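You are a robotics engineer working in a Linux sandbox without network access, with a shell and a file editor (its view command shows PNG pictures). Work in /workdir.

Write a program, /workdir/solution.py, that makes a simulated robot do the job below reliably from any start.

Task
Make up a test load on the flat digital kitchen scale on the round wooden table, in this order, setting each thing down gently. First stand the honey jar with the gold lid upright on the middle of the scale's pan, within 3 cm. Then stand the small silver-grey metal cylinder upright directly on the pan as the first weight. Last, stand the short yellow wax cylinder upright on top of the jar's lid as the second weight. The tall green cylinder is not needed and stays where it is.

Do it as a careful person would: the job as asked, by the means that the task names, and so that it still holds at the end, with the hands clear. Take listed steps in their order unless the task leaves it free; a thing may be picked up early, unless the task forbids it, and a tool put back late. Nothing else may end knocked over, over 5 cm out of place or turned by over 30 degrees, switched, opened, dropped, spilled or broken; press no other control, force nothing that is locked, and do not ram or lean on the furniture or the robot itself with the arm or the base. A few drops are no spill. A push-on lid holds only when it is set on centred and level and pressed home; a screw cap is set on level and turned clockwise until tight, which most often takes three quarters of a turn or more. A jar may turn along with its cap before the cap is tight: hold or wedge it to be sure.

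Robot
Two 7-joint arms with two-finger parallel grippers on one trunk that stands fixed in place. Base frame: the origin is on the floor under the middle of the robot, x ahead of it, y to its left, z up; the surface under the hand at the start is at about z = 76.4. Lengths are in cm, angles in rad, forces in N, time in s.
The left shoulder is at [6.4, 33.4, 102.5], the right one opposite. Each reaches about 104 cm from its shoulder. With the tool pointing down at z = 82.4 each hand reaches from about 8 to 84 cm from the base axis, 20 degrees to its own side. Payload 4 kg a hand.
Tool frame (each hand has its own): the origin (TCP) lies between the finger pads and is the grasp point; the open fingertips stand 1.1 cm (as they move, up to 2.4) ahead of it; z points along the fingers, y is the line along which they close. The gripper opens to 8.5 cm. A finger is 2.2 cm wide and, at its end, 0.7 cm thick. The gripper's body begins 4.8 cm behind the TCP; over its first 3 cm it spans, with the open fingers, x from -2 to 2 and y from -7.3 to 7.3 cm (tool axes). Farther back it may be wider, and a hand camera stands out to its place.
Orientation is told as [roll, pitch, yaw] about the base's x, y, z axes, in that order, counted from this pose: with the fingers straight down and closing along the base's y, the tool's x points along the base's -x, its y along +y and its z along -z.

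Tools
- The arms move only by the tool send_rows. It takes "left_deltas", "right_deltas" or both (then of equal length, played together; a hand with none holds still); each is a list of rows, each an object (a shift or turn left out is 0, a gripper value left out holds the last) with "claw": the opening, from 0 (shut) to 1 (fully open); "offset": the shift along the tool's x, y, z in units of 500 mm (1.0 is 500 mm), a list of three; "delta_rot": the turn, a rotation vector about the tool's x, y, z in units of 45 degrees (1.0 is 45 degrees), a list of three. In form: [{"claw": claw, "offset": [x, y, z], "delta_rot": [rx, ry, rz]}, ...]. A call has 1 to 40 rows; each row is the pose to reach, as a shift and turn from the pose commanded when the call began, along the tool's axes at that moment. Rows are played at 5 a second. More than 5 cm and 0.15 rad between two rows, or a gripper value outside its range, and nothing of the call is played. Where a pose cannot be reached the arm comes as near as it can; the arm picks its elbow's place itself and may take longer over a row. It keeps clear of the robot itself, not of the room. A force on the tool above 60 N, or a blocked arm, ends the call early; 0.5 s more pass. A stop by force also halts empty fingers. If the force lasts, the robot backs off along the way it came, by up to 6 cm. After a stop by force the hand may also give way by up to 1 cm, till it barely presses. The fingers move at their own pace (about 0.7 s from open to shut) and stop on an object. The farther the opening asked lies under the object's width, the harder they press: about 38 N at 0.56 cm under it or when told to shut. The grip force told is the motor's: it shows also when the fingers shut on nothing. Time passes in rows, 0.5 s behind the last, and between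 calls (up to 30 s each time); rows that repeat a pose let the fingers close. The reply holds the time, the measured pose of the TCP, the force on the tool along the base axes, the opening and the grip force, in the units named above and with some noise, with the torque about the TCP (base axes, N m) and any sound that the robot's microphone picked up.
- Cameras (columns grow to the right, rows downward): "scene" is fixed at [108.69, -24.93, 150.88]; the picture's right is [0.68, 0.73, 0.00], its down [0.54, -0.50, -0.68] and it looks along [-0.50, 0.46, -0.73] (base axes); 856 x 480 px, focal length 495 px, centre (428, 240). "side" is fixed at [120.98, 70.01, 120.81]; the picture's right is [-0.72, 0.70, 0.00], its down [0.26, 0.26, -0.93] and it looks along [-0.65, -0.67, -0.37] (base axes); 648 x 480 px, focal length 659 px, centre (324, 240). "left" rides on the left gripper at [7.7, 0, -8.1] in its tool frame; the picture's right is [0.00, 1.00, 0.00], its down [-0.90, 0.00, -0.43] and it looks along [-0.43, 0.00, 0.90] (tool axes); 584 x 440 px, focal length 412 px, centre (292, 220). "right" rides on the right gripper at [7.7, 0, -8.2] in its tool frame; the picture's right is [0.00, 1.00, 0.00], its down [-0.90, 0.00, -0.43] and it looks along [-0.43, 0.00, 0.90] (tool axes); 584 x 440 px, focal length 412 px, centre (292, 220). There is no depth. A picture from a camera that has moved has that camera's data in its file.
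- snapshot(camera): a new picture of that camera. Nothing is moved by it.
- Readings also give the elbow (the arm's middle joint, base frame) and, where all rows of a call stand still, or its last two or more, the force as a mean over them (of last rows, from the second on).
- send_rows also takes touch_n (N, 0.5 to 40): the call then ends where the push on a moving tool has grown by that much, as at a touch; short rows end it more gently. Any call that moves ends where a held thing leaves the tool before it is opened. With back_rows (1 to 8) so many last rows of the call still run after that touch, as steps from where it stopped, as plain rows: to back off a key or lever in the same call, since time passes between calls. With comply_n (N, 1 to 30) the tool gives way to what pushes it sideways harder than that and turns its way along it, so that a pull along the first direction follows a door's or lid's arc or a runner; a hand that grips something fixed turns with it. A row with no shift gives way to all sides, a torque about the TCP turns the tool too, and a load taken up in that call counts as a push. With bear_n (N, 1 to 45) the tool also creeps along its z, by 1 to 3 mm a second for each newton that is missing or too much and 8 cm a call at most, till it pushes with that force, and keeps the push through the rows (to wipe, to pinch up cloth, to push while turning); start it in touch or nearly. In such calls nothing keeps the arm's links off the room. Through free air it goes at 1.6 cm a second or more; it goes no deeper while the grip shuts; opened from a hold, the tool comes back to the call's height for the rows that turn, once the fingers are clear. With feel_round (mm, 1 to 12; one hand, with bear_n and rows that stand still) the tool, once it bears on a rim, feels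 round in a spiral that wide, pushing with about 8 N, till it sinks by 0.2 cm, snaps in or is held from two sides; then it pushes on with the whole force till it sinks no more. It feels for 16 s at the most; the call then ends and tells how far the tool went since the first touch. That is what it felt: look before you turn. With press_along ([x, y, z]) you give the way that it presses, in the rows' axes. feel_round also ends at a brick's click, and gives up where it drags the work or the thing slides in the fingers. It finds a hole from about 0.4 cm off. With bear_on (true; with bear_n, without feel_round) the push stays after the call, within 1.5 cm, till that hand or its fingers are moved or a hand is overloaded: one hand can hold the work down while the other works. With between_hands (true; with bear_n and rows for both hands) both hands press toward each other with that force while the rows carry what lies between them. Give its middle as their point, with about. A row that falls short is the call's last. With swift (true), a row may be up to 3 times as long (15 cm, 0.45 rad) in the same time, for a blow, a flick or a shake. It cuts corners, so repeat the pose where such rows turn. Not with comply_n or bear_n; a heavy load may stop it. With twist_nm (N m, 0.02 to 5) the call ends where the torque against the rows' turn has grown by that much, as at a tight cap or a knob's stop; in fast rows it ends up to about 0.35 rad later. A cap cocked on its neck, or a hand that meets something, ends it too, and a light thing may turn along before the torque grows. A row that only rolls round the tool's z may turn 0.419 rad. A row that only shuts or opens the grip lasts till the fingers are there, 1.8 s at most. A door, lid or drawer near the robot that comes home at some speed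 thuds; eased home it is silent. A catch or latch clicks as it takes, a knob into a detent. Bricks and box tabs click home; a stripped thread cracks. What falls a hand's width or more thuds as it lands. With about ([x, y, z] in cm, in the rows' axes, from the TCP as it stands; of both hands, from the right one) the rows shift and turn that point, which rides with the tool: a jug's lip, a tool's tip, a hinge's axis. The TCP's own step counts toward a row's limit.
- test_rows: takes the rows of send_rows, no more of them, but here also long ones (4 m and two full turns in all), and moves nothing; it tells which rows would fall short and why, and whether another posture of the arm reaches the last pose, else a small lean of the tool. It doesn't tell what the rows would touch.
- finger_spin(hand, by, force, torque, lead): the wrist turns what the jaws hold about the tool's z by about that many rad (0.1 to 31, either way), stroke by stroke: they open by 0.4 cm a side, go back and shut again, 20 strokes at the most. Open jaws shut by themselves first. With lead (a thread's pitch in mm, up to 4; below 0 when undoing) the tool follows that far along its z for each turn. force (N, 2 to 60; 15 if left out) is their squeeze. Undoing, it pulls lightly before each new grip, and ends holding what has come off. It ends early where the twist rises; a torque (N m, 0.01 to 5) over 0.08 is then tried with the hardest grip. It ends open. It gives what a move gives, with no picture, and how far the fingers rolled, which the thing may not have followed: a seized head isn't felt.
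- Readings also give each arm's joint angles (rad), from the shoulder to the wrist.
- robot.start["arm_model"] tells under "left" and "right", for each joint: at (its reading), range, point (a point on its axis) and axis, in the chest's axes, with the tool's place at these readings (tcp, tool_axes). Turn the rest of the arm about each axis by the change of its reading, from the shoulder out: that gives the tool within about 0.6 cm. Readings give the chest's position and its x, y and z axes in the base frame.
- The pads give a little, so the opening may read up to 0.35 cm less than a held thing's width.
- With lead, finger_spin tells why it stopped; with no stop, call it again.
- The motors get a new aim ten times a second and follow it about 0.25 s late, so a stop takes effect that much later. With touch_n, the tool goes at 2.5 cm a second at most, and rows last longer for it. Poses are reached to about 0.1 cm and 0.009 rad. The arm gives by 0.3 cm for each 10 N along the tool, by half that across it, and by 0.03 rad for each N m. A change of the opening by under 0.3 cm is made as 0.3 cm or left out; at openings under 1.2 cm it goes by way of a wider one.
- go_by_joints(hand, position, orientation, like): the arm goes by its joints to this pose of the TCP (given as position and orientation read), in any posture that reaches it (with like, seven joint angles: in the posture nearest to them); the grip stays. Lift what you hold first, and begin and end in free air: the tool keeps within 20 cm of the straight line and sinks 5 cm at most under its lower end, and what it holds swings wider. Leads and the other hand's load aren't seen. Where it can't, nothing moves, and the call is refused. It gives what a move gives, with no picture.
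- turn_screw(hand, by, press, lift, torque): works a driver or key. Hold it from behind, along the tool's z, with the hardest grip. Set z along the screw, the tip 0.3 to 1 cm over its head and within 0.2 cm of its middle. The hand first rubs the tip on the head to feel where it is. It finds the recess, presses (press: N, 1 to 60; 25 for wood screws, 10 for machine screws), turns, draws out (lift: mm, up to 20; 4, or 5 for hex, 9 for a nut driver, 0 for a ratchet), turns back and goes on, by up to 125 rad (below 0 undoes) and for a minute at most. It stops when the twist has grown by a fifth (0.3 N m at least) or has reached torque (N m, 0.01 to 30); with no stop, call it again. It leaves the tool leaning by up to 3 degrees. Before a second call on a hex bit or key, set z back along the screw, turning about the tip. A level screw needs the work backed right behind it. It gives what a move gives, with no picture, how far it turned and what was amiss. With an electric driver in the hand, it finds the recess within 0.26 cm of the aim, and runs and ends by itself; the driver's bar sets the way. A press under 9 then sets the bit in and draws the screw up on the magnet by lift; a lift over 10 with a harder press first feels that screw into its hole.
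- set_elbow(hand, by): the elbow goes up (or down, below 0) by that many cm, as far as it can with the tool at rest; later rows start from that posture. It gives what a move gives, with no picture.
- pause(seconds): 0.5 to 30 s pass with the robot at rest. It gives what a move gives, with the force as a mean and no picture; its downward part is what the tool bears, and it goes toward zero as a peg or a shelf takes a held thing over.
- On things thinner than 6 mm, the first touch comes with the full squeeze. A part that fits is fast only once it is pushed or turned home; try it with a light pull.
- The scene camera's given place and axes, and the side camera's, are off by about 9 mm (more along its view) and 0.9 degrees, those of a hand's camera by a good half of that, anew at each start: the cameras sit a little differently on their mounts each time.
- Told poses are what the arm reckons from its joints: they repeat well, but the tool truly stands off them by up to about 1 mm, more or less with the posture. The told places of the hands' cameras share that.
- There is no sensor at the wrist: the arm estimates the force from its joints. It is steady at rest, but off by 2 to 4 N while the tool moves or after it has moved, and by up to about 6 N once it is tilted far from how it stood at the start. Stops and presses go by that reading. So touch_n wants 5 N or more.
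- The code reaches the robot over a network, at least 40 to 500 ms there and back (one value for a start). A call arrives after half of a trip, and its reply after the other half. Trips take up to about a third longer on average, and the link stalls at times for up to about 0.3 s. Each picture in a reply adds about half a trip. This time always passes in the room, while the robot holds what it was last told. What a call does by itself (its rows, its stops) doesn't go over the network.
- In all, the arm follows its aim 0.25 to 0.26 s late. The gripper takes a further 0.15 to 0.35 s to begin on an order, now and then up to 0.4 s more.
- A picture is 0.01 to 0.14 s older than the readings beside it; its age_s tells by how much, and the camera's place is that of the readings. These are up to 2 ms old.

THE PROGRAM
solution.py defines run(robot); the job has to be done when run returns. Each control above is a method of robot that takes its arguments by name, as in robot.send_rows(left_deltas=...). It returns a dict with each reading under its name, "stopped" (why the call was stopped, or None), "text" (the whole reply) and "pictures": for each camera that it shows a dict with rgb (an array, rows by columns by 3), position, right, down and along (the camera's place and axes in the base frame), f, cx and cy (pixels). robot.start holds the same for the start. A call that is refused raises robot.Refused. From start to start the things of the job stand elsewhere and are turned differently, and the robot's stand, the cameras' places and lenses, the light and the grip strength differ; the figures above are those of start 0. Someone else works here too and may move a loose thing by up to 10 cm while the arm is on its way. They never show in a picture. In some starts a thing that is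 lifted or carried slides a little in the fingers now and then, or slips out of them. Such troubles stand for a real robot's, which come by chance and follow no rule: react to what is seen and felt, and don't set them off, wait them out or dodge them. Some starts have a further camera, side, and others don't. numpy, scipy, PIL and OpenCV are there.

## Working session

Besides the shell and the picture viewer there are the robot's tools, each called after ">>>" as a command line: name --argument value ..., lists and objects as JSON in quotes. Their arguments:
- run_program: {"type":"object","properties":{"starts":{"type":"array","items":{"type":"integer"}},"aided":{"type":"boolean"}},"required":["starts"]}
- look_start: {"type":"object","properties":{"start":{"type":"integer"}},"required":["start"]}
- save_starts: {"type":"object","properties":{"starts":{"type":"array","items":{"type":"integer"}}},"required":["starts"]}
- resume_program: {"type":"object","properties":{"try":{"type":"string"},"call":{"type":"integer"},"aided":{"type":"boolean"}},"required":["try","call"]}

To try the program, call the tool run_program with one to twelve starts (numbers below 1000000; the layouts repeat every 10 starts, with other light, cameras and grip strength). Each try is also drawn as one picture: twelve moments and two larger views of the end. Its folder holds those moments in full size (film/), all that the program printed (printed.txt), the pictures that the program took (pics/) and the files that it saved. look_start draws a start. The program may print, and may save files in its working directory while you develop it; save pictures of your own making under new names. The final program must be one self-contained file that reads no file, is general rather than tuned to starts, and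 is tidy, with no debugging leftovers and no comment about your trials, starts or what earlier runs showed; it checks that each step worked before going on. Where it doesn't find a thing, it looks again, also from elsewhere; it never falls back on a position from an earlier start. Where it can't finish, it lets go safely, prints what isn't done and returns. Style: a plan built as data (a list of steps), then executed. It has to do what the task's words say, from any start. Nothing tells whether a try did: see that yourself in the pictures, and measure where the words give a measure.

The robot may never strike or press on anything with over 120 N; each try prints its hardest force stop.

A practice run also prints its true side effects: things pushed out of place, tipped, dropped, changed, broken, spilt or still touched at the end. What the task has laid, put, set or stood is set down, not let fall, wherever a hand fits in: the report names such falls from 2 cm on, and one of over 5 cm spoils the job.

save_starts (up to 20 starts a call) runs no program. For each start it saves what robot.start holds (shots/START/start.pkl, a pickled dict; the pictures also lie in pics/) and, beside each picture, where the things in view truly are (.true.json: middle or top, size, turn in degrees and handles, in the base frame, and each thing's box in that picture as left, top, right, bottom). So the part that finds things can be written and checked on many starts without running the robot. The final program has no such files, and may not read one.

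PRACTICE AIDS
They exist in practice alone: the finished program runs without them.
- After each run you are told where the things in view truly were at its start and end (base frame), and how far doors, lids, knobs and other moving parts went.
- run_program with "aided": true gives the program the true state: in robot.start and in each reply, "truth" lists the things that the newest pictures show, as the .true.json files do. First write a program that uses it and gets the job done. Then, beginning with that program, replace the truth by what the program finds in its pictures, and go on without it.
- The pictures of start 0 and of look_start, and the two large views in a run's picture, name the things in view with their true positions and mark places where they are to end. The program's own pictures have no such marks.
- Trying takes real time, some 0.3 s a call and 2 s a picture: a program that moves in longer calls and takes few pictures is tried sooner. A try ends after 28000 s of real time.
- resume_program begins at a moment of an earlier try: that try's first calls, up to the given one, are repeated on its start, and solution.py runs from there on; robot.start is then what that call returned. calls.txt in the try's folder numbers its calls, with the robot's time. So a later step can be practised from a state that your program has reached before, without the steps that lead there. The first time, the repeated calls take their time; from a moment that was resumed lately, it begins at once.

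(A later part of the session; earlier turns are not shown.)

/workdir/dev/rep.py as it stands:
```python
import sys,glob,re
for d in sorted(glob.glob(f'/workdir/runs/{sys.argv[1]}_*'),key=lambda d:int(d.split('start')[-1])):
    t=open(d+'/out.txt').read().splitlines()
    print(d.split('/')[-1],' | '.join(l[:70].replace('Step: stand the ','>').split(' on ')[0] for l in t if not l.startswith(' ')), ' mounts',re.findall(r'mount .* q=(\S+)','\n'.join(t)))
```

>>> run_program --starts '[0,1,2,3,4,5,7,8,9,12]' --aided true

```text
start 0: the program ran to its end; ended at 167 s after 91 calls; force stops 0; side effects: none; picture: runs/007_start0/film.png
truly, at the start (base frame, cm): honey jar middle [86.6, 38.6, 81.2], turned 20.0 degrees; kitchen scale pan top [66.8, 14.9, 78.2], turned -90.0 degrees; solder ingot middle [75.5, -5.7, 78.4], turned 109.0 degrees; cake of wax middle [89.1, 0.2, 78.6], turned 48.0 degrees; lid middle [86.6, 38.6, 85.6], turned 20.0 degrees; kitchen scale tare button middle [56.4, 9.4, 78.3], slid to -0.0 (shut 0.0, open 0.2); kitchen scale middle [65.0, 14.9, 77.3], turned -90.0 degrees
truly, at the end (base frame, cm): honey jar middle [66.7, 14.4, 83.0], turned -45.0 degrees; kitchen scale pan top [66.8, 14.9, 78.2], turned -90.0 degrees; solder ingot middle [62.1, 19.1, 80.2], turned 92.0 degrees; cake of wax middle [98.8, -1.1, 78.6], turned 51.0 degrees; lid middle [66.7, 14.4, 87.4], turned -45.0 degrees
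truly, parts that move: kitchen scale tare button slides from 0 (shut) to 2 (open) mm: -0 at the start, -0 to -0 on the way, -0 at the end

start 1: the program ran to its end; ended at 157 s after 72 calls; force stops 0; side effects: none; picture: runs/007_start1/film.png
truly, at the start (base frame, cm): honey jar middle [60.0, 22.2, 81.2], turned 101.0 degrees; kitchen scale pan top [48.8, -5.0, 78.2], turned -90.0 degrees; solder ingot middle [50.1, -17.9, 78.4], turned 177.0 degrees; cake of wax middle [65.5, -9.3, 78.6], turned 94.0 degrees; lid middle [60.0, 22.2, 85.6], turned 101.0 degrees; kitchen scale tare button middle [38.4, -10.5, 78.3], slid to -0.0 (shut 0.0, open 0.2); kitchen scale middle [47.0, -5.0, 77.3], turned -90.0 degrees; bar of polishing compound middle [65.0, 8.0, 80.4], turned -90.0 degrees
truly, at the end (base frame, cm): honey jar middle [48.6, -4.9, 83.0], turned 71.0 degrees; kitchen scale pan top [48.8, -5.0, 78.2], turned -90.0 degrees; solder ingot middle [44.2, -9.4, 80.2], turned 169.0 degrees; cake of wax middle [48.6, -4.8, 90.4], turned 106.0 degrees; lid middle [48.6, -4.9, 87.4], turned 71.0 degrees
truly, parts that move: kitchen scale tare button slides from 0 (shut) to 2 (open) mm: -0 at the start, -0 to -0 on the way, -0 at the end

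start 2: the program ran to its end; ended at 147 s after 68 calls; force stops 0; side effects: none; picture: runs/007_start2/film.png
truly, at the start (base frame, cm): honey jar middle [64.3, 33.3, 81.2], turned -52.0 degrees; kitchen scale pan top [61.8, 9.5, 78.2], turned -90.0 degrees; solder ingot middle [63.2, -2.4, 78.4], turned -162.0 degrees; cake of wax middle [47.4, -7.2, 78.6], turned 34.0 degrees; lid middle [64.3, 33.3, 85.6], turned -52.0 degrees; kitchen scale tare button middle [51.4, 4.0, 78.3], slid to -0.0 (shut 0.0, open 0.2); kitchen scale middle [60.0, 9.5, 77.3], turned -90.0 degrees
truly, at the end (base frame, cm): honey jar middle [61.9, 9.5, 83.0], turned -76.0 degrees; kitchen scale pan top [61.8, 9.5, 78.2], turned -90.0 degrees; solder ingot middle [57.4, 5.2, 80.2], turned 146.0 degrees; cake of wax middle [61.8, 9.5, 90.4], turned 55.0 degrees; lid middle [61.9, 9.5, 87.4], turned -76.0 degrees
truly, parts that move: kitchen scale tare button slides from 0 (shut) to 2 (open) mm: -0 at the start, -0 to -0 on the way, -0 at the end

start 3: the program ran to its end; ended at 118 s after 66 calls; force stops 0; side effects: none; picture: runs/007_start3/film.png
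truly, at the start (base frame, cm): honey jar middle [94.1, 27.4, 81.2], turned -109.0 degrees; kitchen scale pan top [74.6, 0.0, 78.2], turned -90.0 degrees; solder ingot middle [72.4, -38.9, 78.4], turned 157.0 degrees; cake of wax middle [66.2, -27.5, 78.6], turned 106.0 degrees; lid middle [94.1, 27.4, 85.6], turned -109.0 degrees; kitchen scale tare button middle [64.2, -5.5, 78.3], slid to -0.0 (shut 0.0, open 0.2)
truly, at the end (base frame, cm): honey jar middle [94.1, 27.4, 81.2], turned -109.0 degrees; kitchen scale pan top [74.6, 0.0, 78.2], turned -90.0 degrees; solder ingot middle [72.4, -38.9, 78.4], turned 157.0 degrees; cake of wax middle [66.2, -27.5, 78.6], turned 106.0 degrees; lid middle [94.1, 27.4, 85.6], turned -109.0 degrees
truly, parts that move: kitchen scale tare button slides from 0 (shut) to 2 (open) mm: -0 at the start, -0 to -0 on the way, -0 at the end

start 4: the program ran to its end; ended at 189 s after 76 calls; force stops 0; side effects: none; picture: runs/007_start4/film.png
truly, at the start (base frame, cm): honey jar middle [41.7, -10.3, 81.2], turned -136.0 degrees; kitchen scale pan top [61.8, -17.6, 78.2], turned -90.0 degrees; solder ingot middle [74.8, -26.8, 78.4], turned -19.0 degrees; cake of wax middle [82.9, -20.4, 78.6], turned -154.0 degrees; lid middle [41.7, -10.3, 85.6], turned -136.0 degrees; kitchen scale tare button middle [51.4, -23.1, 78.3], slid to -0.0 (shut 0.0, open 0.2); kitchen scale middle [60.0, -17.6, 77.3], turned -90.0 degrees; bar of polishing compound middle [78.0, -4.6, 80.4], turned -90.0 degrees
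truly, at the end (base frame, cm): honey jar middle [61.9, -17.7, 83.0], turned -149.0 degrees; kitchen scale pan top [61.8, -17.6, 78.2], turned -90.0 degrees; solder ingot middle [57.3, -22.3, 80.2], turned 20.0 degrees; cake of wax middle [61.9, -17.7, 90.4], turned -149.0 degrees; lid middle [61.9, -17.7, 87.4], turned -149.0 degrees; kitchen scale tare button middle [51.4, -23.1, 78.3], slid to -0.0 (shut 0.0, open 0.2)
truly, parts that move: kitchen scale tare button slides from 0 (shut) to 2 (open) mm: -0 at the start, -0 to -0 on the way, -0 at the end

start 5: the program ran to its end; ended at 262 s after 124 calls; force stops 0; side effects: none; picture: runs/007_start5/film.png
truly, at the start (base frame, cm): honey jar middle [57.6, 22.2, 81.2], turned -21.0 degrees; kitchen scale pan top [62.2, 0.0, 78.2], turned -90.0 degrees; solder ingot middle [64.1, -25.5, 78.4], turned -7.0 degrees; cake of wax middle [66.7, -19.6, 78.6], turned 60.0 degrees; lid middle [57.6, 22.2, 85.6], turned -21.0 degrees; kitchen scale tare button middle [51.8, -5.5, 78.3], slid to -0.0 (shut 0.0, open 0.2); kitchen scale middle [60.4, 0.0, 77.3], turned -90.0 degrees
truly, at the end (base frame, cm): honey jar middle [62.5, 0.0, 83.0], turned -13.0 degrees; kitchen scale pan top [62.2, 0.0, 78.2], turned -90.0 degrees; solder ingot middle [57.9, -4.3, 80.2], turned -6.0 degrees; cake of wax middle [62.5, 0.1, 90.4], turned 75.0 degrees; lid middle [62.5, 0.1, 87.4], turned -13.0 degrees
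truly, parts that move: kitchen scale tare button slides from 0 (shut) to 2 (open) mm: -0 at the start, -0 to -0 on the way, -0 at the end

start 7: the program ran to its end; ended at 187 s after 82 calls; force stops 0; side effects: none; picture: runs/007_start7/film.png
truly, at the start (base frame, cm): honey jar middle [57.7, 17.1, 81.2], turned 6.0 degrees; kitchen scale pan top [53.0, -5.0, 78.2], turned -90.0 degrees; solder ingot middle [45.9, -19.5, 78.4], turned 105.0 degrees; cake of wax middle [78.3, -18.3, 78.6], turned -1.0 degrees; lid middle [57.7, 17.1, 85.6], turned 6.0 degrees; kitchen scale tare button middle [42.6, -10.5, 78.3], slid to -0.0 (shut 0.0, open 0.2); bar of polishing compound middle [69.2, 8.0, 80.4], turned -90.0 degrees; kitchen scale middle [51.2, -5.0, 77.3], turned -90.0 degrees
truly, at the end (base frame, cm): honey jar middle [53.4, -4.8, 83.0], turned -16.0 degrees; kitchen scale pan top [53.0, -5.0, 78.2], turned -90.0 degrees; solder ingot middle [48.7, -9.3, 80.2], turned 115.0 degrees; cake of wax middle [53.5, -4.9, 90.4], turned 31.0 degrees; lid middle [53.4, -4.8, 87.4], turned -16.0 degrees
truly, parts that move: kitchen scale tare button slides from 0 (shut) to 2 (open) mm: -0 at the start, -0 to -0 on the way, -0 at the end

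start 8: the program ran to its end; ended at 173 s after 75 calls; force stops 0; side effects: none; picture: runs/007_start8/film.png
truly, at the start (base frame, cm): honey jar middle [80.4, 46.2, 81.2], turned 130.0 degrees; kitchen scale pan top [61.8, 16.9, 78.2], turned -90.0 degrees; solder ingot middle [62.4, -17.2, 78.4], turned -126.0 degrees; cake of wax middle [56.5, -10.1, 78.6], turned 131.0 degrees; lid middle [80.4, 46.2, 85.6], turned 130.0 degrees; kitchen scale tare button middle [51.4, 11.4, 78.3], slid to -0.0 (shut 0.0, open 0.2); kitchen scale middle [60.0, 16.9, 77.3], turned -90.0 degrees; bar of polishing compound middle [78.0, 29.9, 80.4], turned -90.0 degrees
truly, at the end (base frame, cm): honey jar middle [61.8, 16.7, 83.0], turned 104.0 degrees; kitchen scale pan top [61.8, 16.9, 78.2], turned -90.0 degrees; solder ingot middle [57.3, 21.3, 80.2], turned -129.0 degrees; cake of wax middle [61.7, 16.7, 90.4], turned 156.0 degrees; lid middle [61.8, 16.7, 87.4], turned 104.0 degrees
truly, parts that move: kitchen scale tare button slides from 0 (shut) to 2 (open) mm: -0 at the start, -0 to -0 on the way, -0 at the end

start 9: the program ran to its end; ended at 274 s after 139 calls; force stops 0; side effects: none; picture: runs/007_start9/film.png
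truly, at the start (base frame, cm): honey jar middle [53.6, 5.7, 81.2], turned 92.0 degrees; kitchen scale pan top [72.0, 0.0, 78.2], turned -90.0 degrees; solder ingot middle [42.9, -12.7, 78.4], turned -42.0 degrees; cake of wax middle [57.0, -16.7, 78.6], turned 60.0 degrees; lid middle [53.6, 5.7, 85.6], turned 92.0 degrees; kitchen scale tare button middle [61.6, -5.5, 78.3], slid to -0.0 (shut 0.0, open 0.2)
truly, at the end (base frame, cm): honey jar middle [71.8, 0.1, 83.0], turned 79.0 degrees; kitchen scale pan top [72.0, 0.0, 78.2], turned -90.0 degrees; solder ingot middle [67.6, -4.4, 80.2], turned -22.0 degrees; cake of wax middle [71.7, 0.1, 90.4], turned 78.0 degrees; lid middle [71.8, 0.1, 87.4], turned 79.0 degrees
truly, parts that move: kitchen scale tare button slides from 0 (shut) to 2 (open) mm: -0 at the start, -0 to -0 on the way, -0 at the end

start 12: the program ran to its end; ended at 250 s after 113 calls; force stops 0; side effects: none; picture: runs/007_start12/film.png
truly, at the start (base frame, cm): honey jar middle [64.3, 33.3, 81.2], turned -52.0 degrees; kitchen scale pan top [61.8, 9.5, 78.2], turned -90.0 degrees; solder ingot middle [63.2, -2.4, 78.4], turned -162.0 degrees; cake of wax middle [47.4, -7.2, 78.6], turned 34.0 degrees; lid middle [64.3, 33.3, 85.6], turned -52.0 degrees; kitchen scale tare button middle [51.4, 4.0, 78.3], slid to -0.0 (shut 0.0, open 0.2); bar of polishing compound middle [78.0, 22.5, 80.4], turned -90.0 degrees; kitchen scale middle [60.0, 9.5, 77.3], turned -90.0 degrees
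truly, at the end (base frame, cm): honey jar middle [62.6, 9.4, 83.0], turned -72.0 degrees; kitchen scale pan top [61.8, 9.5, 78.2], turned -90.0 degrees; solder ingot middle [57.5, 14.1, 80.2], turned 176.0 degrees; cake of wax middle [62.7, 9.5, 90.4], turned 57.0 degrees; lid middle [62.6, 9.4, 87.4], turned -72.0 degrees
truly, parts that move: kitchen scale tare button slides from 0 (shut) to 2 (open) mm: -0 at the start, -0 to -0 on the way, -0 at the end
```

```bash
cd /workdir && python3 dev/rep.py 007 && ls runs && wc -l dev/p*.py
```

```text
007_start0 >honey jar | >metal cylinder | >wax cylinder | Trouble: the wax cylinder is not where it was | >wax cylinder | Trouble: no grip is free | >wax cylinder | Trouble: no grip is free | >wax cylinder | Trouble: no grip is free | >wax cylinder | Trouble: no grip is free | >wax cylinder | Trouble: no grip is free | >wax cylinder | Trouble: no grip is free | >wax cylinder | Trouble: no grip is free | >wax cylinder | Trouble: no grip is free | >wax cylinder | Trouble: no grip is free | >wax cylinder | Trouble: no grip is free | >wax cylinder | Trouble: no grip is free | >wax cylinder | Trouble: no grip is free | >wax cylinder | Trouble: no grip is free | >wax cylinder | Trouble: no grip is free | Not done: stand the wax cylinder  mounts ['0.92', '0.89']
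007_start1 >honey jar | >metal cylinder | >wax cylinder  mounts ['0.91', '0.90']
007_start2 >honey jar | >metal cylinder | >wax cylinder  mounts ['0.92', '0.91']
007_start3 >honey jar | Trouble: the left arm fell short | >honey jar | Trouble: no grip is free | >honey jar | Trouble: no grip is free | >honey jar | Trouble: no grip is free | >honey jar | Trouble: no grip is free | >honey jar | Trouble: no grip is free | >honey jar | Trouble: no grip is free | >honey jar | Trouble: no grip is free | >honey jar | Trouble: no grip is free | >honey jar | Trouble: no grip is free | >honey jar | Trouble: no grip is free | >honey jar | Trouble: no grip is free | >honey jar | Trouble: no grip is free | >honey jar | Trouble: no grip is free | >honey jar | Trouble: no grip is free | >honey jar | Trouble: no grip is free | >honey jar | Trouble: no grip is free | Not done: stand the honey jar | Not done: stand the metal cylinder | Not done: stand the wax cylinder  mounts ['0.91', '0.85', '0.87']
007_start4 >honey jar | >metal cylinder | >wax cylinder  mounts ['0.93', '0.92']
007_start5 >honey jar | Trouble: something is under the honey jar | >honey jar | >metal cylinder | >wax cylinder | Trouble: something is under the wax cylinder | >wax cylinder  mounts ['0.92', '0.89']
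007_start7 >honey jar | >metal cylinder | >wax cylinder | Trouble: the wax cylinder is not where it was | >wax cylinder  mounts ['0.93', '0.89']
007_start8 >honey jar | >metal cylinder | >wax cylinder  mounts ['0.92', '0.90']
007_start9 >honey jar | Trouble: the left arm stopped: stopped in row 7 (left hand): the held  | >honey jar | Trouble: the left arm stopped: stopped in row 4 (left hand): the held  | >honey jar | Trouble: the left arm stopped: stopped in row 10 (left hand): the held | >honey jar | >metal cylinder | Trouble: the metal cylinder is not where it was | >metal cylinder | >wax cylinder  mounts ['0.93', '0.94']
007_start12 >honey jar | Trouble: the left arm stopped: stopped in row 9 (left hand): the held  | >honey jar | >metal cylinder | Trouble: the right arm stopped: stopped in row 10 (right hand): the he | >metal cylinder | >wax cylinder  mounts ['0.91', '0.90']
002_start3
003_start0
003_start3
004_start3
005_start1
005_start10
005_start11
005_start12
005_start2
005_start3
005_start4
005_start5
005_start6
005_start7
005_start8
005_start9
006_start3
006_start6
007_start0
007_start1
007_start12
007_start2
007_start3
007_start4
007_start5
007_start7
007_start8
007_start9
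  244 dev/p0_head.py
  306 dev/p1_old.py
  406 dev/p1_vision.py
  139 dev/p2_arm.py
  154 dev/p3_plan.py
  283 dev/p4_job.py
   21 dev/padview.py
 1553 total
```

```bash
cd /workdir && cat dev/p0_head.py dev/p2_arm.py dev/p3_plan.py
```

```text
"""Make up a test load on the kitchen scale: honey jar, metal weight, wax weight.

The hand cameras are calibrated on the finger pads, then the known outlines of the things
are fitted to the edges in their pictures. Each step of PLAN is a pick and place that is
watched on the way, ends with a set-down by touch, and is checked before the next begins.
Lengths are in cm, angles in rad, and places in the base frame unless said otherwise.
"""
from copy import copy
from dataclasses import dataclass, replace
from functools import cached_property, lru_cache
from itertools import product
from typing import Callable

import cv2
import numpy as np
from scipy.spatial.transform import Rotation

UP = np.array([0.0, 0.0, 1.0])
TABLE_Z, TABLE_RADIUS = 76.4, 50.0
PAN_Z = TABLE_Z + 1.8
TRAVEL_Z = TABLE_Z + 22.0
FULL_OPENING = 8.5


class Trouble(Exception):
    """Something went wrong that another try may mend."""


@dataclass(frozen=True)
class Shape:
    """A round thing: its colour, its stacked sections as (radius, from, to) along its axis,
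    and how far the fingertips stay from its foot when they grip it."""
    name: str
    colour: str
    sections: tuple
    free_foot: float = 0.8

    @property
    def radius(self):
        return max(section[0] for section in self.sections)

    @property
    def height(self):
        return self.sections[-1][2]


JAR = Shape("honey jar", "gold", ((3.45, 0.4, 6.8), (2.9, 8.5, 9.7)), free_foot=4.6)
METAL = Shape("metal cylinder", "grey", ((1.2, 0.0, 4.0),))
WAX = Shape("wax cylinder", "yellow", ((1.9, 0.0, 4.5),))
GREEN = Shape("green cylinder", "green", ((1.8, 0.0, 8.0),))
SHAPES = (JAR, METAL, WAX, GREEN)


# ---------------------------------------------------------------- geometry

def unit(vectors):
    return vectors / np.maximum(np.linalg.norm(vectors, axis=-1, keepdims=True), 1e-9)


def heading(angle):
    """Level unit vectors for angles counted from the base's x."""
    return np.stack([np.cos(angle), np.sin(angle), np.zeros_like(angle)], -1)


def bearing(vector):
    return np.arctan2(vector[1], vector[0])


def wrap(angle):
    return (angle + np.pi) % (2 * np.pi) - np.pi


def level_distance(a, b):
    return np.linalg.norm((a - b)[..., :2], axis=-1)


def at_height(points, height):
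    return points * [1, 1, 0] + UP * height


def grid(*axes):
    return np.stack(np.meshgrid(*axes, indexing="ij"), -1).reshape(-1, len(axes))


def box_distance(excess):
    """Signed distance from how far points exceed a body's half sizes along each of its axes."""
    return np.linalg.norm(np.maximum(excess, 0), axis=-1) + np.minimum(excess.max(-1), 0)


@dataclass(frozen=True, eq=False)
class Thing:
    """Where a round thing is: its middle, its axis from foot to top, and how well it was seen."""
    shape: Shape
    middle: np.ndarray
    axis: np.ndarray
    quality: float = 1.0

    @property
    def upright(self):
        return self.axis[2] > 0.9

    @property
    def foot(self):
        return self.middle - self.axis * self.shape.height / 2

    @property
    def top(self):
        return self.middle + self.axis * self.shape.height / 2

    @property
    def spot(self):
        """The point under its middle on the surface that it rests on."""
        return self.middle - UP * (self.shape.height / 2 if self.upright else self.shape.radius)

    def surface(self, sections=None):
        """Points in rings round the thing, or round some of its sections."""
        across = unit(np.cross(self.axis, [0.6, 0.64, 0.48]))
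        angles = np.arange(16)[:, None] * np.pi / 8
        ring = np.cos(angles) * across + np.sin(angles) * np.cross(self.axis, across)
        return np.vstack([self.foot + height * self.axis + radius * ring
                          for radius, low, high in sections or self.shape.sections
                          for height in np.linspace(low, high, 4)])

    def coloured_surface(self):
        return self.surface(self.shape.sections[-1:])

    def distance(self, points):
        """Signed distance of points from the cylinder that encloses the thing."""
        along = (points - self.middle) @ self.axis
        radial = np.linalg.norm(points - self.middle - along[..., None] * self.axis, axis=-1)
        return box_distance(np.stack([radial - self.shape.radius, np.abs(along) - self.shape.height / 2], -1))


@dataclass(frozen=True, eq=False)
class Scale:
    """Where the scale is: the middle of its top and the way from its display to its pan."""
    middle: np.ndarray
    yaw: float
    quality: float = 1.0

    name = "scale"
    LENGTH, WIDTH, CORNER = 22.0, 17.0, 1.8
    PAN_OFFSET = 1.8
    DISPLAY, DISPLAY_SIZE = (-8.6, 0.0), (2.5, 6.0)
    BUTTON, BUTTON_RADIUS = (-8.6, -5.5), 0.9

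    @property
    def pose(self):
        return np.array([*self.middle[:2], self.yaw])

    @cached_property
    def axes(self):
        return np.array([heading(self.yaw), heading(self.yaw + np.pi / 2), UP])

    @property
    def pan(self):
        return self.middle + self.PAN_OFFSET * self.axes[0]

    def controls(self):
        """The corners of the strip that holds the display and the button."""
        return self.middle + grid((-10.0, -7.2), (-6.6, 3.2), [0.0]) @ self.axes

    def surface(self, inset=0.0):
        """The corners of its top."""
        halves = np.array([self.LENGTH, self.WIDTH]) / 2 - inset
        return self.middle + grid(*np.outer(halves, [-1, 1]), [0.0]) @ self.axes

    def distance(self, points):
        local = (points - self.middle) @ self.axes.T
        return box_distance(np.abs(local + UP) - [self.LENGTH / 2, self.WIDTH / 2, 1.0])


@dataclass(frozen=True, eq=False)
class Pose:
    """A pose of the tool: the fingers close level and lean by the tilt toward the azimuth,
    which is also the camera's side."""
    position: np.ndarray
    azimuth: float
    tilt: float

    @classmethod
    def of(cls, numbers):
        return cls(numbers[:3], *numbers[3:])

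    @property
    def numbers(self):
        return np.array([*self.position, self.azimuth, self.tilt])

    @cached_property
    def rotation(self):
        ahead, cos, sin = heading(self.azimuth), np.cos(self.tilt), np.sin(self.tilt)
        return np.stack([cos * ahead + sin * UP, heading(self.azimuth - np.pi / 2), sin * ahead - cos * UP], 1)

    def points(self, tool_points):
        return self.position + tool_points @ self.rotation.T

    def shifted(self, shift):
        return Pose(self.position + shift, self.azimuth, self.tilt)

    def backed(self, distance):
        return self.shifted(-distance * self.rotation[:, 2])

    def no_lower_than(self, height):
        return self.shifted(UP * max(0.0, height - self.position[2]))


# ---------------------------------------------------------------- the hand, in the tool frame

CAMERA_PLACE, CAMERA_PITCH = np.array([7.72, 0.0, -8.2]), 0.445
HAND_BOXES = [((-2.0, 2.0), (-7.3, 7.3), (-9.0, -4.8)),         # gripper body
              ((-4.7, 4.7), (-4.7, 4.7), (-33.0, -8.0)),        # wrist
              ((-6.6, -4.0), (-2.5, 2.5), (-12.8, -7.5)),       # connector
              ((4.0, 10.5), (-2.3, 2.3), (-12.3, -7.2)),        # camera
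              ((4.0, 9.8), (-4.9, 4.9), (-16.3, -12.7))]        # camera housing


def fingertip(opening):
    """How far the fingertips stand ahead of the TCP, from the gripper's linkage."""
    return np.sqrt(5.75 ** 2 - (opening / 2 - 0.55) ** 2) - 3.3


def finger_boxes(opening):
    """The fingers and their links as boxes (x, y and z ranges)."""
    half, tip = opening / 2, fingertip(opening)
    boxes = [((-1.1, 1.1), (half, half + 0.8), (tip - 3.8, tip)),
             ((-0.8, 0.8), (half, half + 1.6), (tip - 3.8, tip - 0.9)),
             ((-1.5, 1.5), (half + 0.1, half + 2.0), (tip - 5.2, tip - 3.6)),
             ((-0.8, 0.8), (half + 1.0, half + 3.6), (tip - 6.0, tip - 4.0))]
    return boxes + [(x, (-y[1], -y[0]), z) for x, y, z in boxes]


def opening_for(width):
    return min(FULL_OPENING, width + 2.0)


@lru_cache(maxsize=None)
def hand_points(width):
    """Points on the hand with its fingers at a thing's width and opened round it."""
    def shell(box, spacing):
        points = grid(*[np.linspace(low, high, 2 + int((high - low) / spacing)) for low, high in box])
        return points[((points == points.min(0)) | (points == points.max(0))).any(1)]

    fingers = finger_boxes(width)[::4] + finger_boxes(opening_for(width))
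    return np.vstack([shell(box, 1.2) for box in fingers] + [shell(box, 2.4) for box in HAND_BOXES])


# ---------------------------------------------------------------- an arm

class Arm:
    """One arm with its gripper and camera."""

    UPPER_ARM, FOREARM, HAND = 42.1, 31.4, 31.0
    FREE_PACE = np.array([4.5, 4.5, 4.5, 0.14, 0.14])       # the most per row, as a pose's numbers
    LOADED_PACE = np.array([2.0, 2.0, 1.0, 0.1, 0.1])

    def __init__(self, robot, side):
        self.robot, self.side, self.readings = robot, side, robot.start
        model = robot.start["arm_model"][side]
        self.shoulder = np.add(robot.start["chest position"], model["point"][1])
        outward = np.sign(self.shoulder[1])
        self.rest = Pose(np.array([45.0, 48.0 * outward, 112.0]), 0.3 * outward, 0.2)
        # The last joint tells which way round the hand has come to its azimuth.
        self.near_azimuth = self.radial(self.position) + model["at"][6] * np.sign(model["axis"][6][2])
        self.mount = None
        self.out_of_reach = []

    @property
    def position(self):
        return np.array(self.readings[f"{self.side}_position"])

    @property
    def rotation(self):
        return Rotation.from_euler("xyz", self.readings[f"{self.side}_orientation"]).as_matrix() * [-1, 1, -1]

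    @property
    def opening(self):
        return self.readings[f"{self.side}_grip_width"]

    @property
    def pose(self):
        _, across, fingers = self.rotation.T
        azimuth = self.near_azimuth + wrap(bearing(across) + np.pi / 2 - self.near_azimuth)
        return Pose(self.position, azimuth, np.arctan2(fingers @ heading(azimuth), -fingers[2]))

    def radial(self, point):
        return bearing(point - self.shoulder)

    def reaches(self, pose):
        """Whether the arm gets to a pose with its elbow up and its wrist bent downward."""
        fingers = pose.rotation[:, 2]
        wrist = pose.position - self.HAND * fingers
        span, radial = np.linalg.norm(wrist - self.shoulder), self.radial(wrist)
        if not 27 < span < 71 or abs(pose.azimuth - radial) > 2.0:
            return False
        if any((np.abs(pose.numbers - missed.numbers) < [8, 8, 8, 0.3, 0.15]).all() for missed in self.out_of_reach):
            return False
        slope = np.arcsin((wrist - self.shoulder)[2] / span) - np.arccos(
            (span ** 2 + self.FOREARM ** 2 - self.UPPER_ARM ** 2) / (2 * span * self.FOREARM))
        along = np.cos(slope) * heading(radial) + np.sin(slope) * UP
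        under = np.sin(slope) * heading(radial) - np.cos(slope) * UP
        return along @ fingers > np.cos(1.9) and under @ fingers > 0.3

    def send(self, poses, opening=None, touch=None):
        """Play one row for each pose; returns why the call stopped early, if it did."""
        position, rotation = self.position, self.rotation
        claw = {} if opening is None else {"claw": opening / FULL_OPENING}
        rows = [{"offset": ((pose.position - position) @ rotation / 50).tolist(),
                 "delta_rot": (Rotation.from_matrix(rotation.T @ pose.rotation).as_rotvec() * 4 / np.pi).tolist(),
                 **claw} for pose in poses]
        self.near_azimuth = (poses[0].azimuth + poses[-1].azimuth) / 2
        try:
            self.readings = self.robot.send_rows(**{f"{self.side}_deltas": rows}, **({"touch_n": touch} if touch else {}))
        except self.robot.Refused as refusal:
            raise Trouble(f"a move of the {self.side} arm was refused: {refusal}") from refusal
        return self.readings["stopped"]

    def move(self, *waypoints, pace=FREE_PACE, opening=None, touch=None):
        """Go through the waypoints, easing in and out."""
        numbers = np.array([pose.numbers for pose in (self.pose, *waypoints)])
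        marks = np.r_[0, np.cumsum(np.linalg.norm(np.diff(numbers, axis=0) / pace, axis=1) + 1e-6)]
        calls = int(np.ceil(marks[-1] / 26))
        shares = np.linspace(0, 1, 1 + max(2, int(np.ceil(1.5 * marks[-1] / calls))))[1:]
        for call in range(calls):
            at = (call + shares ** 2 * (3 - 2 * shares)) * marks[-1] / calls
            rows = np.transpose([np.interp(at, marks, column) for column in numbers.T])
            stopped = self.send([Pose.of(row) for row in rows], opening, touch)
            if stopped:
                raise Trouble(f"the {self.side} arm stopped: {stopped}")

    def expect_at(self, pose):
        if (np.abs(self.pose.numbers - pose.numbers) > [0.7, 0.7, 0.7, 0.07, 0.07]).any():
            self.out_of_reach.append(pose)
            raise Trouble(f"the {self.side} arm fell short")

    def travel(self, pose, opening=FULL_OPENING):
        """Rise clear of everything on the table and go to a pose, or to above it if it is lower."""
        if self.position[2] < TRAVEL_Z - 1:
            self.move(self.pose.no_lower_than(TRAVEL_Z))
        self.move(pose.no_lower_than(TRAVEL_Z), opening=opening)

    def park(self):
        if np.linalg.norm(self.position - self.rest.position) > 2 or abs(self.pose.azimuth - self.rest.azimuth) > 0.2:
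            self.travel(self.rest)

    def sink(self, lowest):
        """Go down slowly till the hand or its load bears on something, and return the height there."""
        while self.position[2] > lowest + 0.2:
            pose = self.pose
            depths = np.arange(0.15, pose.position[2] - lowest + 0.15, 0.15)[:40]
            stopped = self.send([pose.shifted(-UP * depth) for depth in depths], touch=6)
            if stopped and "force" in stopped:
                return self.position[2]
            if stopped or self.position[2] > pose.position[2] - depths[-1] / 2:
                raise Trouble(f"the {self.side} arm stopped: {stopped or 'it gets no lower'}")
        raise Trouble("nothing bears the load")

    def grip(self, opening):
        self.readings = self.robot.send_rows(**{f"{self.side}_deltas": [{"claw": opening / FULL_OPENING}]})

    def wait(self, seconds):
        self.readings = self.robot.pause(seconds=seconds)

    def holds(self, width):
        return abs(self.opening - width) < 0.35 * width

    def picture(self):
        return self.robot.snapshot(camera=self.side)["pictures"][self.side]

    def look(self):
        """A new view, less the fingers."""
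        fingers = [self.pose.points(grid(*box)) for box in finger_boxes(self.opening)]
        return View(self.picture(), self.mount).without(fingers)

    def calibrate(self):
        """Find how the camera sits on its mount; another opening and background are tried if need be."""
        results = []
        for opening, tilt in ((5.4, 0.2), (6.4, 0.5), (4.6, 0.35)):
            self.travel(replace(self.rest, tilt=tilt), opening)
            self.grip(opening)
            results.append(fit_mount(View(self.picture(), np.zeros(4)), self.opening))
            if results[-1][1] > 0.85:
                break
        self.mount = max(results, key=lambda result: result[1])[0]


# ---------------------------------------------------------------- choosing grips and ways

HOVER, LEAD_IN = 4.0, 5.0       # a load comes in this high over its place and from this far behind it
APPROACH = (10.0, 4.5, 0.0)     # the hand looks at these distances from a thing that it goes to grip


@dataclass(frozen=True, eq=False)
class Grip:
    """A way to hold a thing: the arm, the resting thing and the tool's pose round it."""
    arm: Arm
    thing: Thing
    azimuth: float
    tilt: float

    @cached_property
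    def endwise(self):
        """Whether the fingers close on the flat ends."""
        return abs(self.thing.axis @ heading(self.azimuth + np.pi / 2)) > 0.7

    @property
    def width(self):
        return self.thing.shape.height if self.endwise else 2 * self.thing.shape.radius

    @cached_property
    def pose(self):
        thing, shape = self.thing, self.thing.shape
        pose = Pose(thing.middle, self.azimuth, self.tilt)
        tips = grid((-1.1, 1.1), [0.0], [fingertip(self.width)]) @ pose.rotation.T
        if not self.endwise:
            pose = pose.shifted(thing.axis * (shape.free_foot - (tips @ thing.axis).min() - shape.height / 2))
        if not thing.upright:
            tips_clear = 0.5 - tips[:, 2].min() - shape.radius
            palm_clear = shape.radius + 0.4 - 4.8 * np.cos(self.tilt) + 2.0 * abs(np.sin(self.tilt))
            pose = pose.shifted(UP * max(tips_clear, palm_clear))
        return pose

    @property
    def standing_tilt(self):
        """The tool's tilt at which the thing stands upright."""
        return self.tilt + np.arctan2(self.thing.axis @ heading(self.azimuth), self.thing.axis[2])

    def following(self, thing):
        """The same grip on the thing as it was seen anew."""
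        turn = 0.0 if thing.upright else wrap(bearing(thing.axis) - bearing(self.thing.axis))
        return replace(self, thing=thing, azimuth=self.azimuth + turn)

    def thing_at(self, pose):
        """The held thing when the tool is at a pose."""
        turn = pose.rotation @ self.pose.rotation.T
        return Thing(self.thing.shape, pose.position + turn @ (self.thing.middle - self.pose.position),
                     turn @ self.thing.axis)

    def pose_on(self, spot, azimuth, tilt):
        """The tool's pose that rests the held thing on a spot."""
        pose = Pose(spot, azimuth, tilt)
        return pose.shifted(spot - self.thing_at(pose).spot)


def lead_in(pose):
    return pose.shifted(UP * HOVER - heading(pose.azimuth) * LEAD_IN)


def merit(arm, pose, width, bodies, through):
    """How good a pose is to grip or let go at, the way there and back included; -inf where it won't do."""
    poses = [pose, pose.backed(4.5), pose.backed(10.0), *through]
    if not all(arm.reaches(each) for each in [*poses, pose.shifted(UP * 10)]):
        return -np.inf
    points = np.vstack([each.points(hand_points(width)) for each in poses])
    gaps = np.array([body.distance(points).min() if level_distance(body.middle, pose.position) < 40 else np.inf
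                     for body in bodies])
    if min(gaps.min(), points[:, 2].min() - TABLE_Z) < 0.3:
        return -np.inf
    return (-0.5 * (np.maximum(2.5 - gaps, 0) ** 2).sum() - 0.4 * abs(pose.azimuth - arm.radial(pose.position))
            - 0.75 * abs(pose.tilt - 0.35) - 0.01 * np.linalg.norm(pose.position - arm.shoulder))


def grips_on(arm, thing):
    """All the grips worth considering; a plain cylinder that lies may be stood on either end."""
    radial = arm.radial(thing.middle)
    if thing.upright:
        return [Grip(arm, thing, radial + turn, tilt)
                for turn in np.radians(np.arange(-96, 97, 12)) for tilt in np.radians([0, 10, 20, 30, 40, 50])]
    things = [thing] if thing.shape is JAR else [thing, replace(thing, axis=-thing.axis)]
    grips = [Grip(arm, each, radial + wrap(bearing(thing.axis) + quarter * np.pi / 2 - radial), tilt)
             for each in things for quarter in range(4) for tilt in np.radians([-35, -25, 0, 20, 35, 45, 55])]
    return [grip for grip in grips if grip.width < FULL_OPENING - 1]


def best_place(grip, spots, stand, bodies):
    """The best way to put a held thing down, standing or as it was, as (merit, which spot, pose)."""
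    tilt = grip.standing_tilt if stand else grip.tilt
    options = [(-np.inf, None, None)]
    if stand and (grip.endwise or not -0.8 < tilt < 1.15):
        return options[0]
    for (index, spot), turn in product(enumerate(spots), np.radians(np.arange(-96, 97, 16))):
        pose = grip.pose_on(spot, grip.arm.radial(spot) + turn, tilt)
        crowding = min(body.distance(grip.thing_at(pose).surface() + UP * 2).min() for body in bodies)
        if crowding > 0.4:
            through = [pose.shifted(UP * HOVER), lead_in(pose)]
            options.append((merit(grip.arm, pose, grip.width, bodies, through) + min(crowding, 2.0), index, pose))
    return max(options, key=lambda option: option[0])


def best_transfer(arms, thing, spots, stand, bodies):
    """The best way to take a thing to one of the spots as (grip, which spot, pose there), or None."""
    rated = [(merit(arm, grip.pose, grip.width, bodies, [grip.pose.shifted(UP * HOVER)]), grip)
             for arm in arms for grip in grips_on(arm, thing)]
    tried, options = set(), []
    for worth, grip in sorted(rated, key=lambda pair: -pair[0]):
        kind = (grip.arm, grip.tilt, grip.endwise, round(grip.standing_tilt, 2))
        if worth > -np.inf and kind not in tried:
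            tried.add(kind)
            place_worth, index, pose = best_place(grip, spots, stand, bodies)
            if pose is not None:
                options.append((worth + place_worth, grip, index, pose))
    return max(options, key=lambda option: option[0])[1:] if options else None


def free_spots(scene, thing):
    """A few roomy spots on the table, not far from a thing and well within reach."""
    spots = grid(np.arange(42.0, 72.0, 4), np.arange(-44.0, 45.0, 4), [TABLE_Z])
    room = np.min([body.distance(spots + UP) for body in scene.bodies(but=thing.shape)]
                  + [TABLE_RADIUS - level_distance(spots, scene.table)], 0)
    return spots[np.argsort(level_distance(spots, thing.middle) - 6 * np.minimum(room, 12))[:3]]


def carrying_way(grip, start, end, bodies):
    """Waypoints that keep the hand and its load clear of everything and no higher than that takes."""
    load = (grip.thing.surface() - grip.pose.position) @ grip.pose.rotation
    tool_points = np.vstack([hand_points(grip.width), load])
    length = level_distance(end.position, start.position)
    shares = np.linspace(0, 1, 3 + int(np.linalg.norm((end.numbers - start.numbers) / [1.5, 1.5, 99, 0.12, 0.12])))
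    sideways = heading(bearing(end.position - start.position) + np.pi / 2)

    def lowest(pose):
        points = pose.points(tool_points)
        floor = np.full(len(points), TABLE_Z + 3.0)
        for body in bodies:
            near = body.distance(at_height(points, body.middle[2])) < 2.0
            floor[near] = np.maximum(floor[near], body.surface()[:, 2].max() + 2.8)
        return pose.position[2] + (floor - points[:, 2]).max()

    options = []
    for bow in (0.0, 7.0, -7.0, 14.0, -14.0):
        poses = [Pose.of(start.numbers + share * (end.numbers - start.numbers))
                 .shifted(sideways * bow * np.sin(np.pi * share)) for share in shares]
        heights = np.array([lowest(pose) for pose in poses])
        heights[-1] = max(heights[-1], end.position[2])
        heights = (heights - 1.2 * length * np.abs(shares[:, None] - shares)).max(1)
        poses = [replace(pose, position=at_height(pose.position, height)) for pose, height in zip(poses, heights)]
        options.append((heights.mean() + 0.15 * abs(bow) + 10 * np.mean([not grip.arm.reaches(p) for p in poses]), poses))
    return min(options, key=lambda option: option[0])[1]
```

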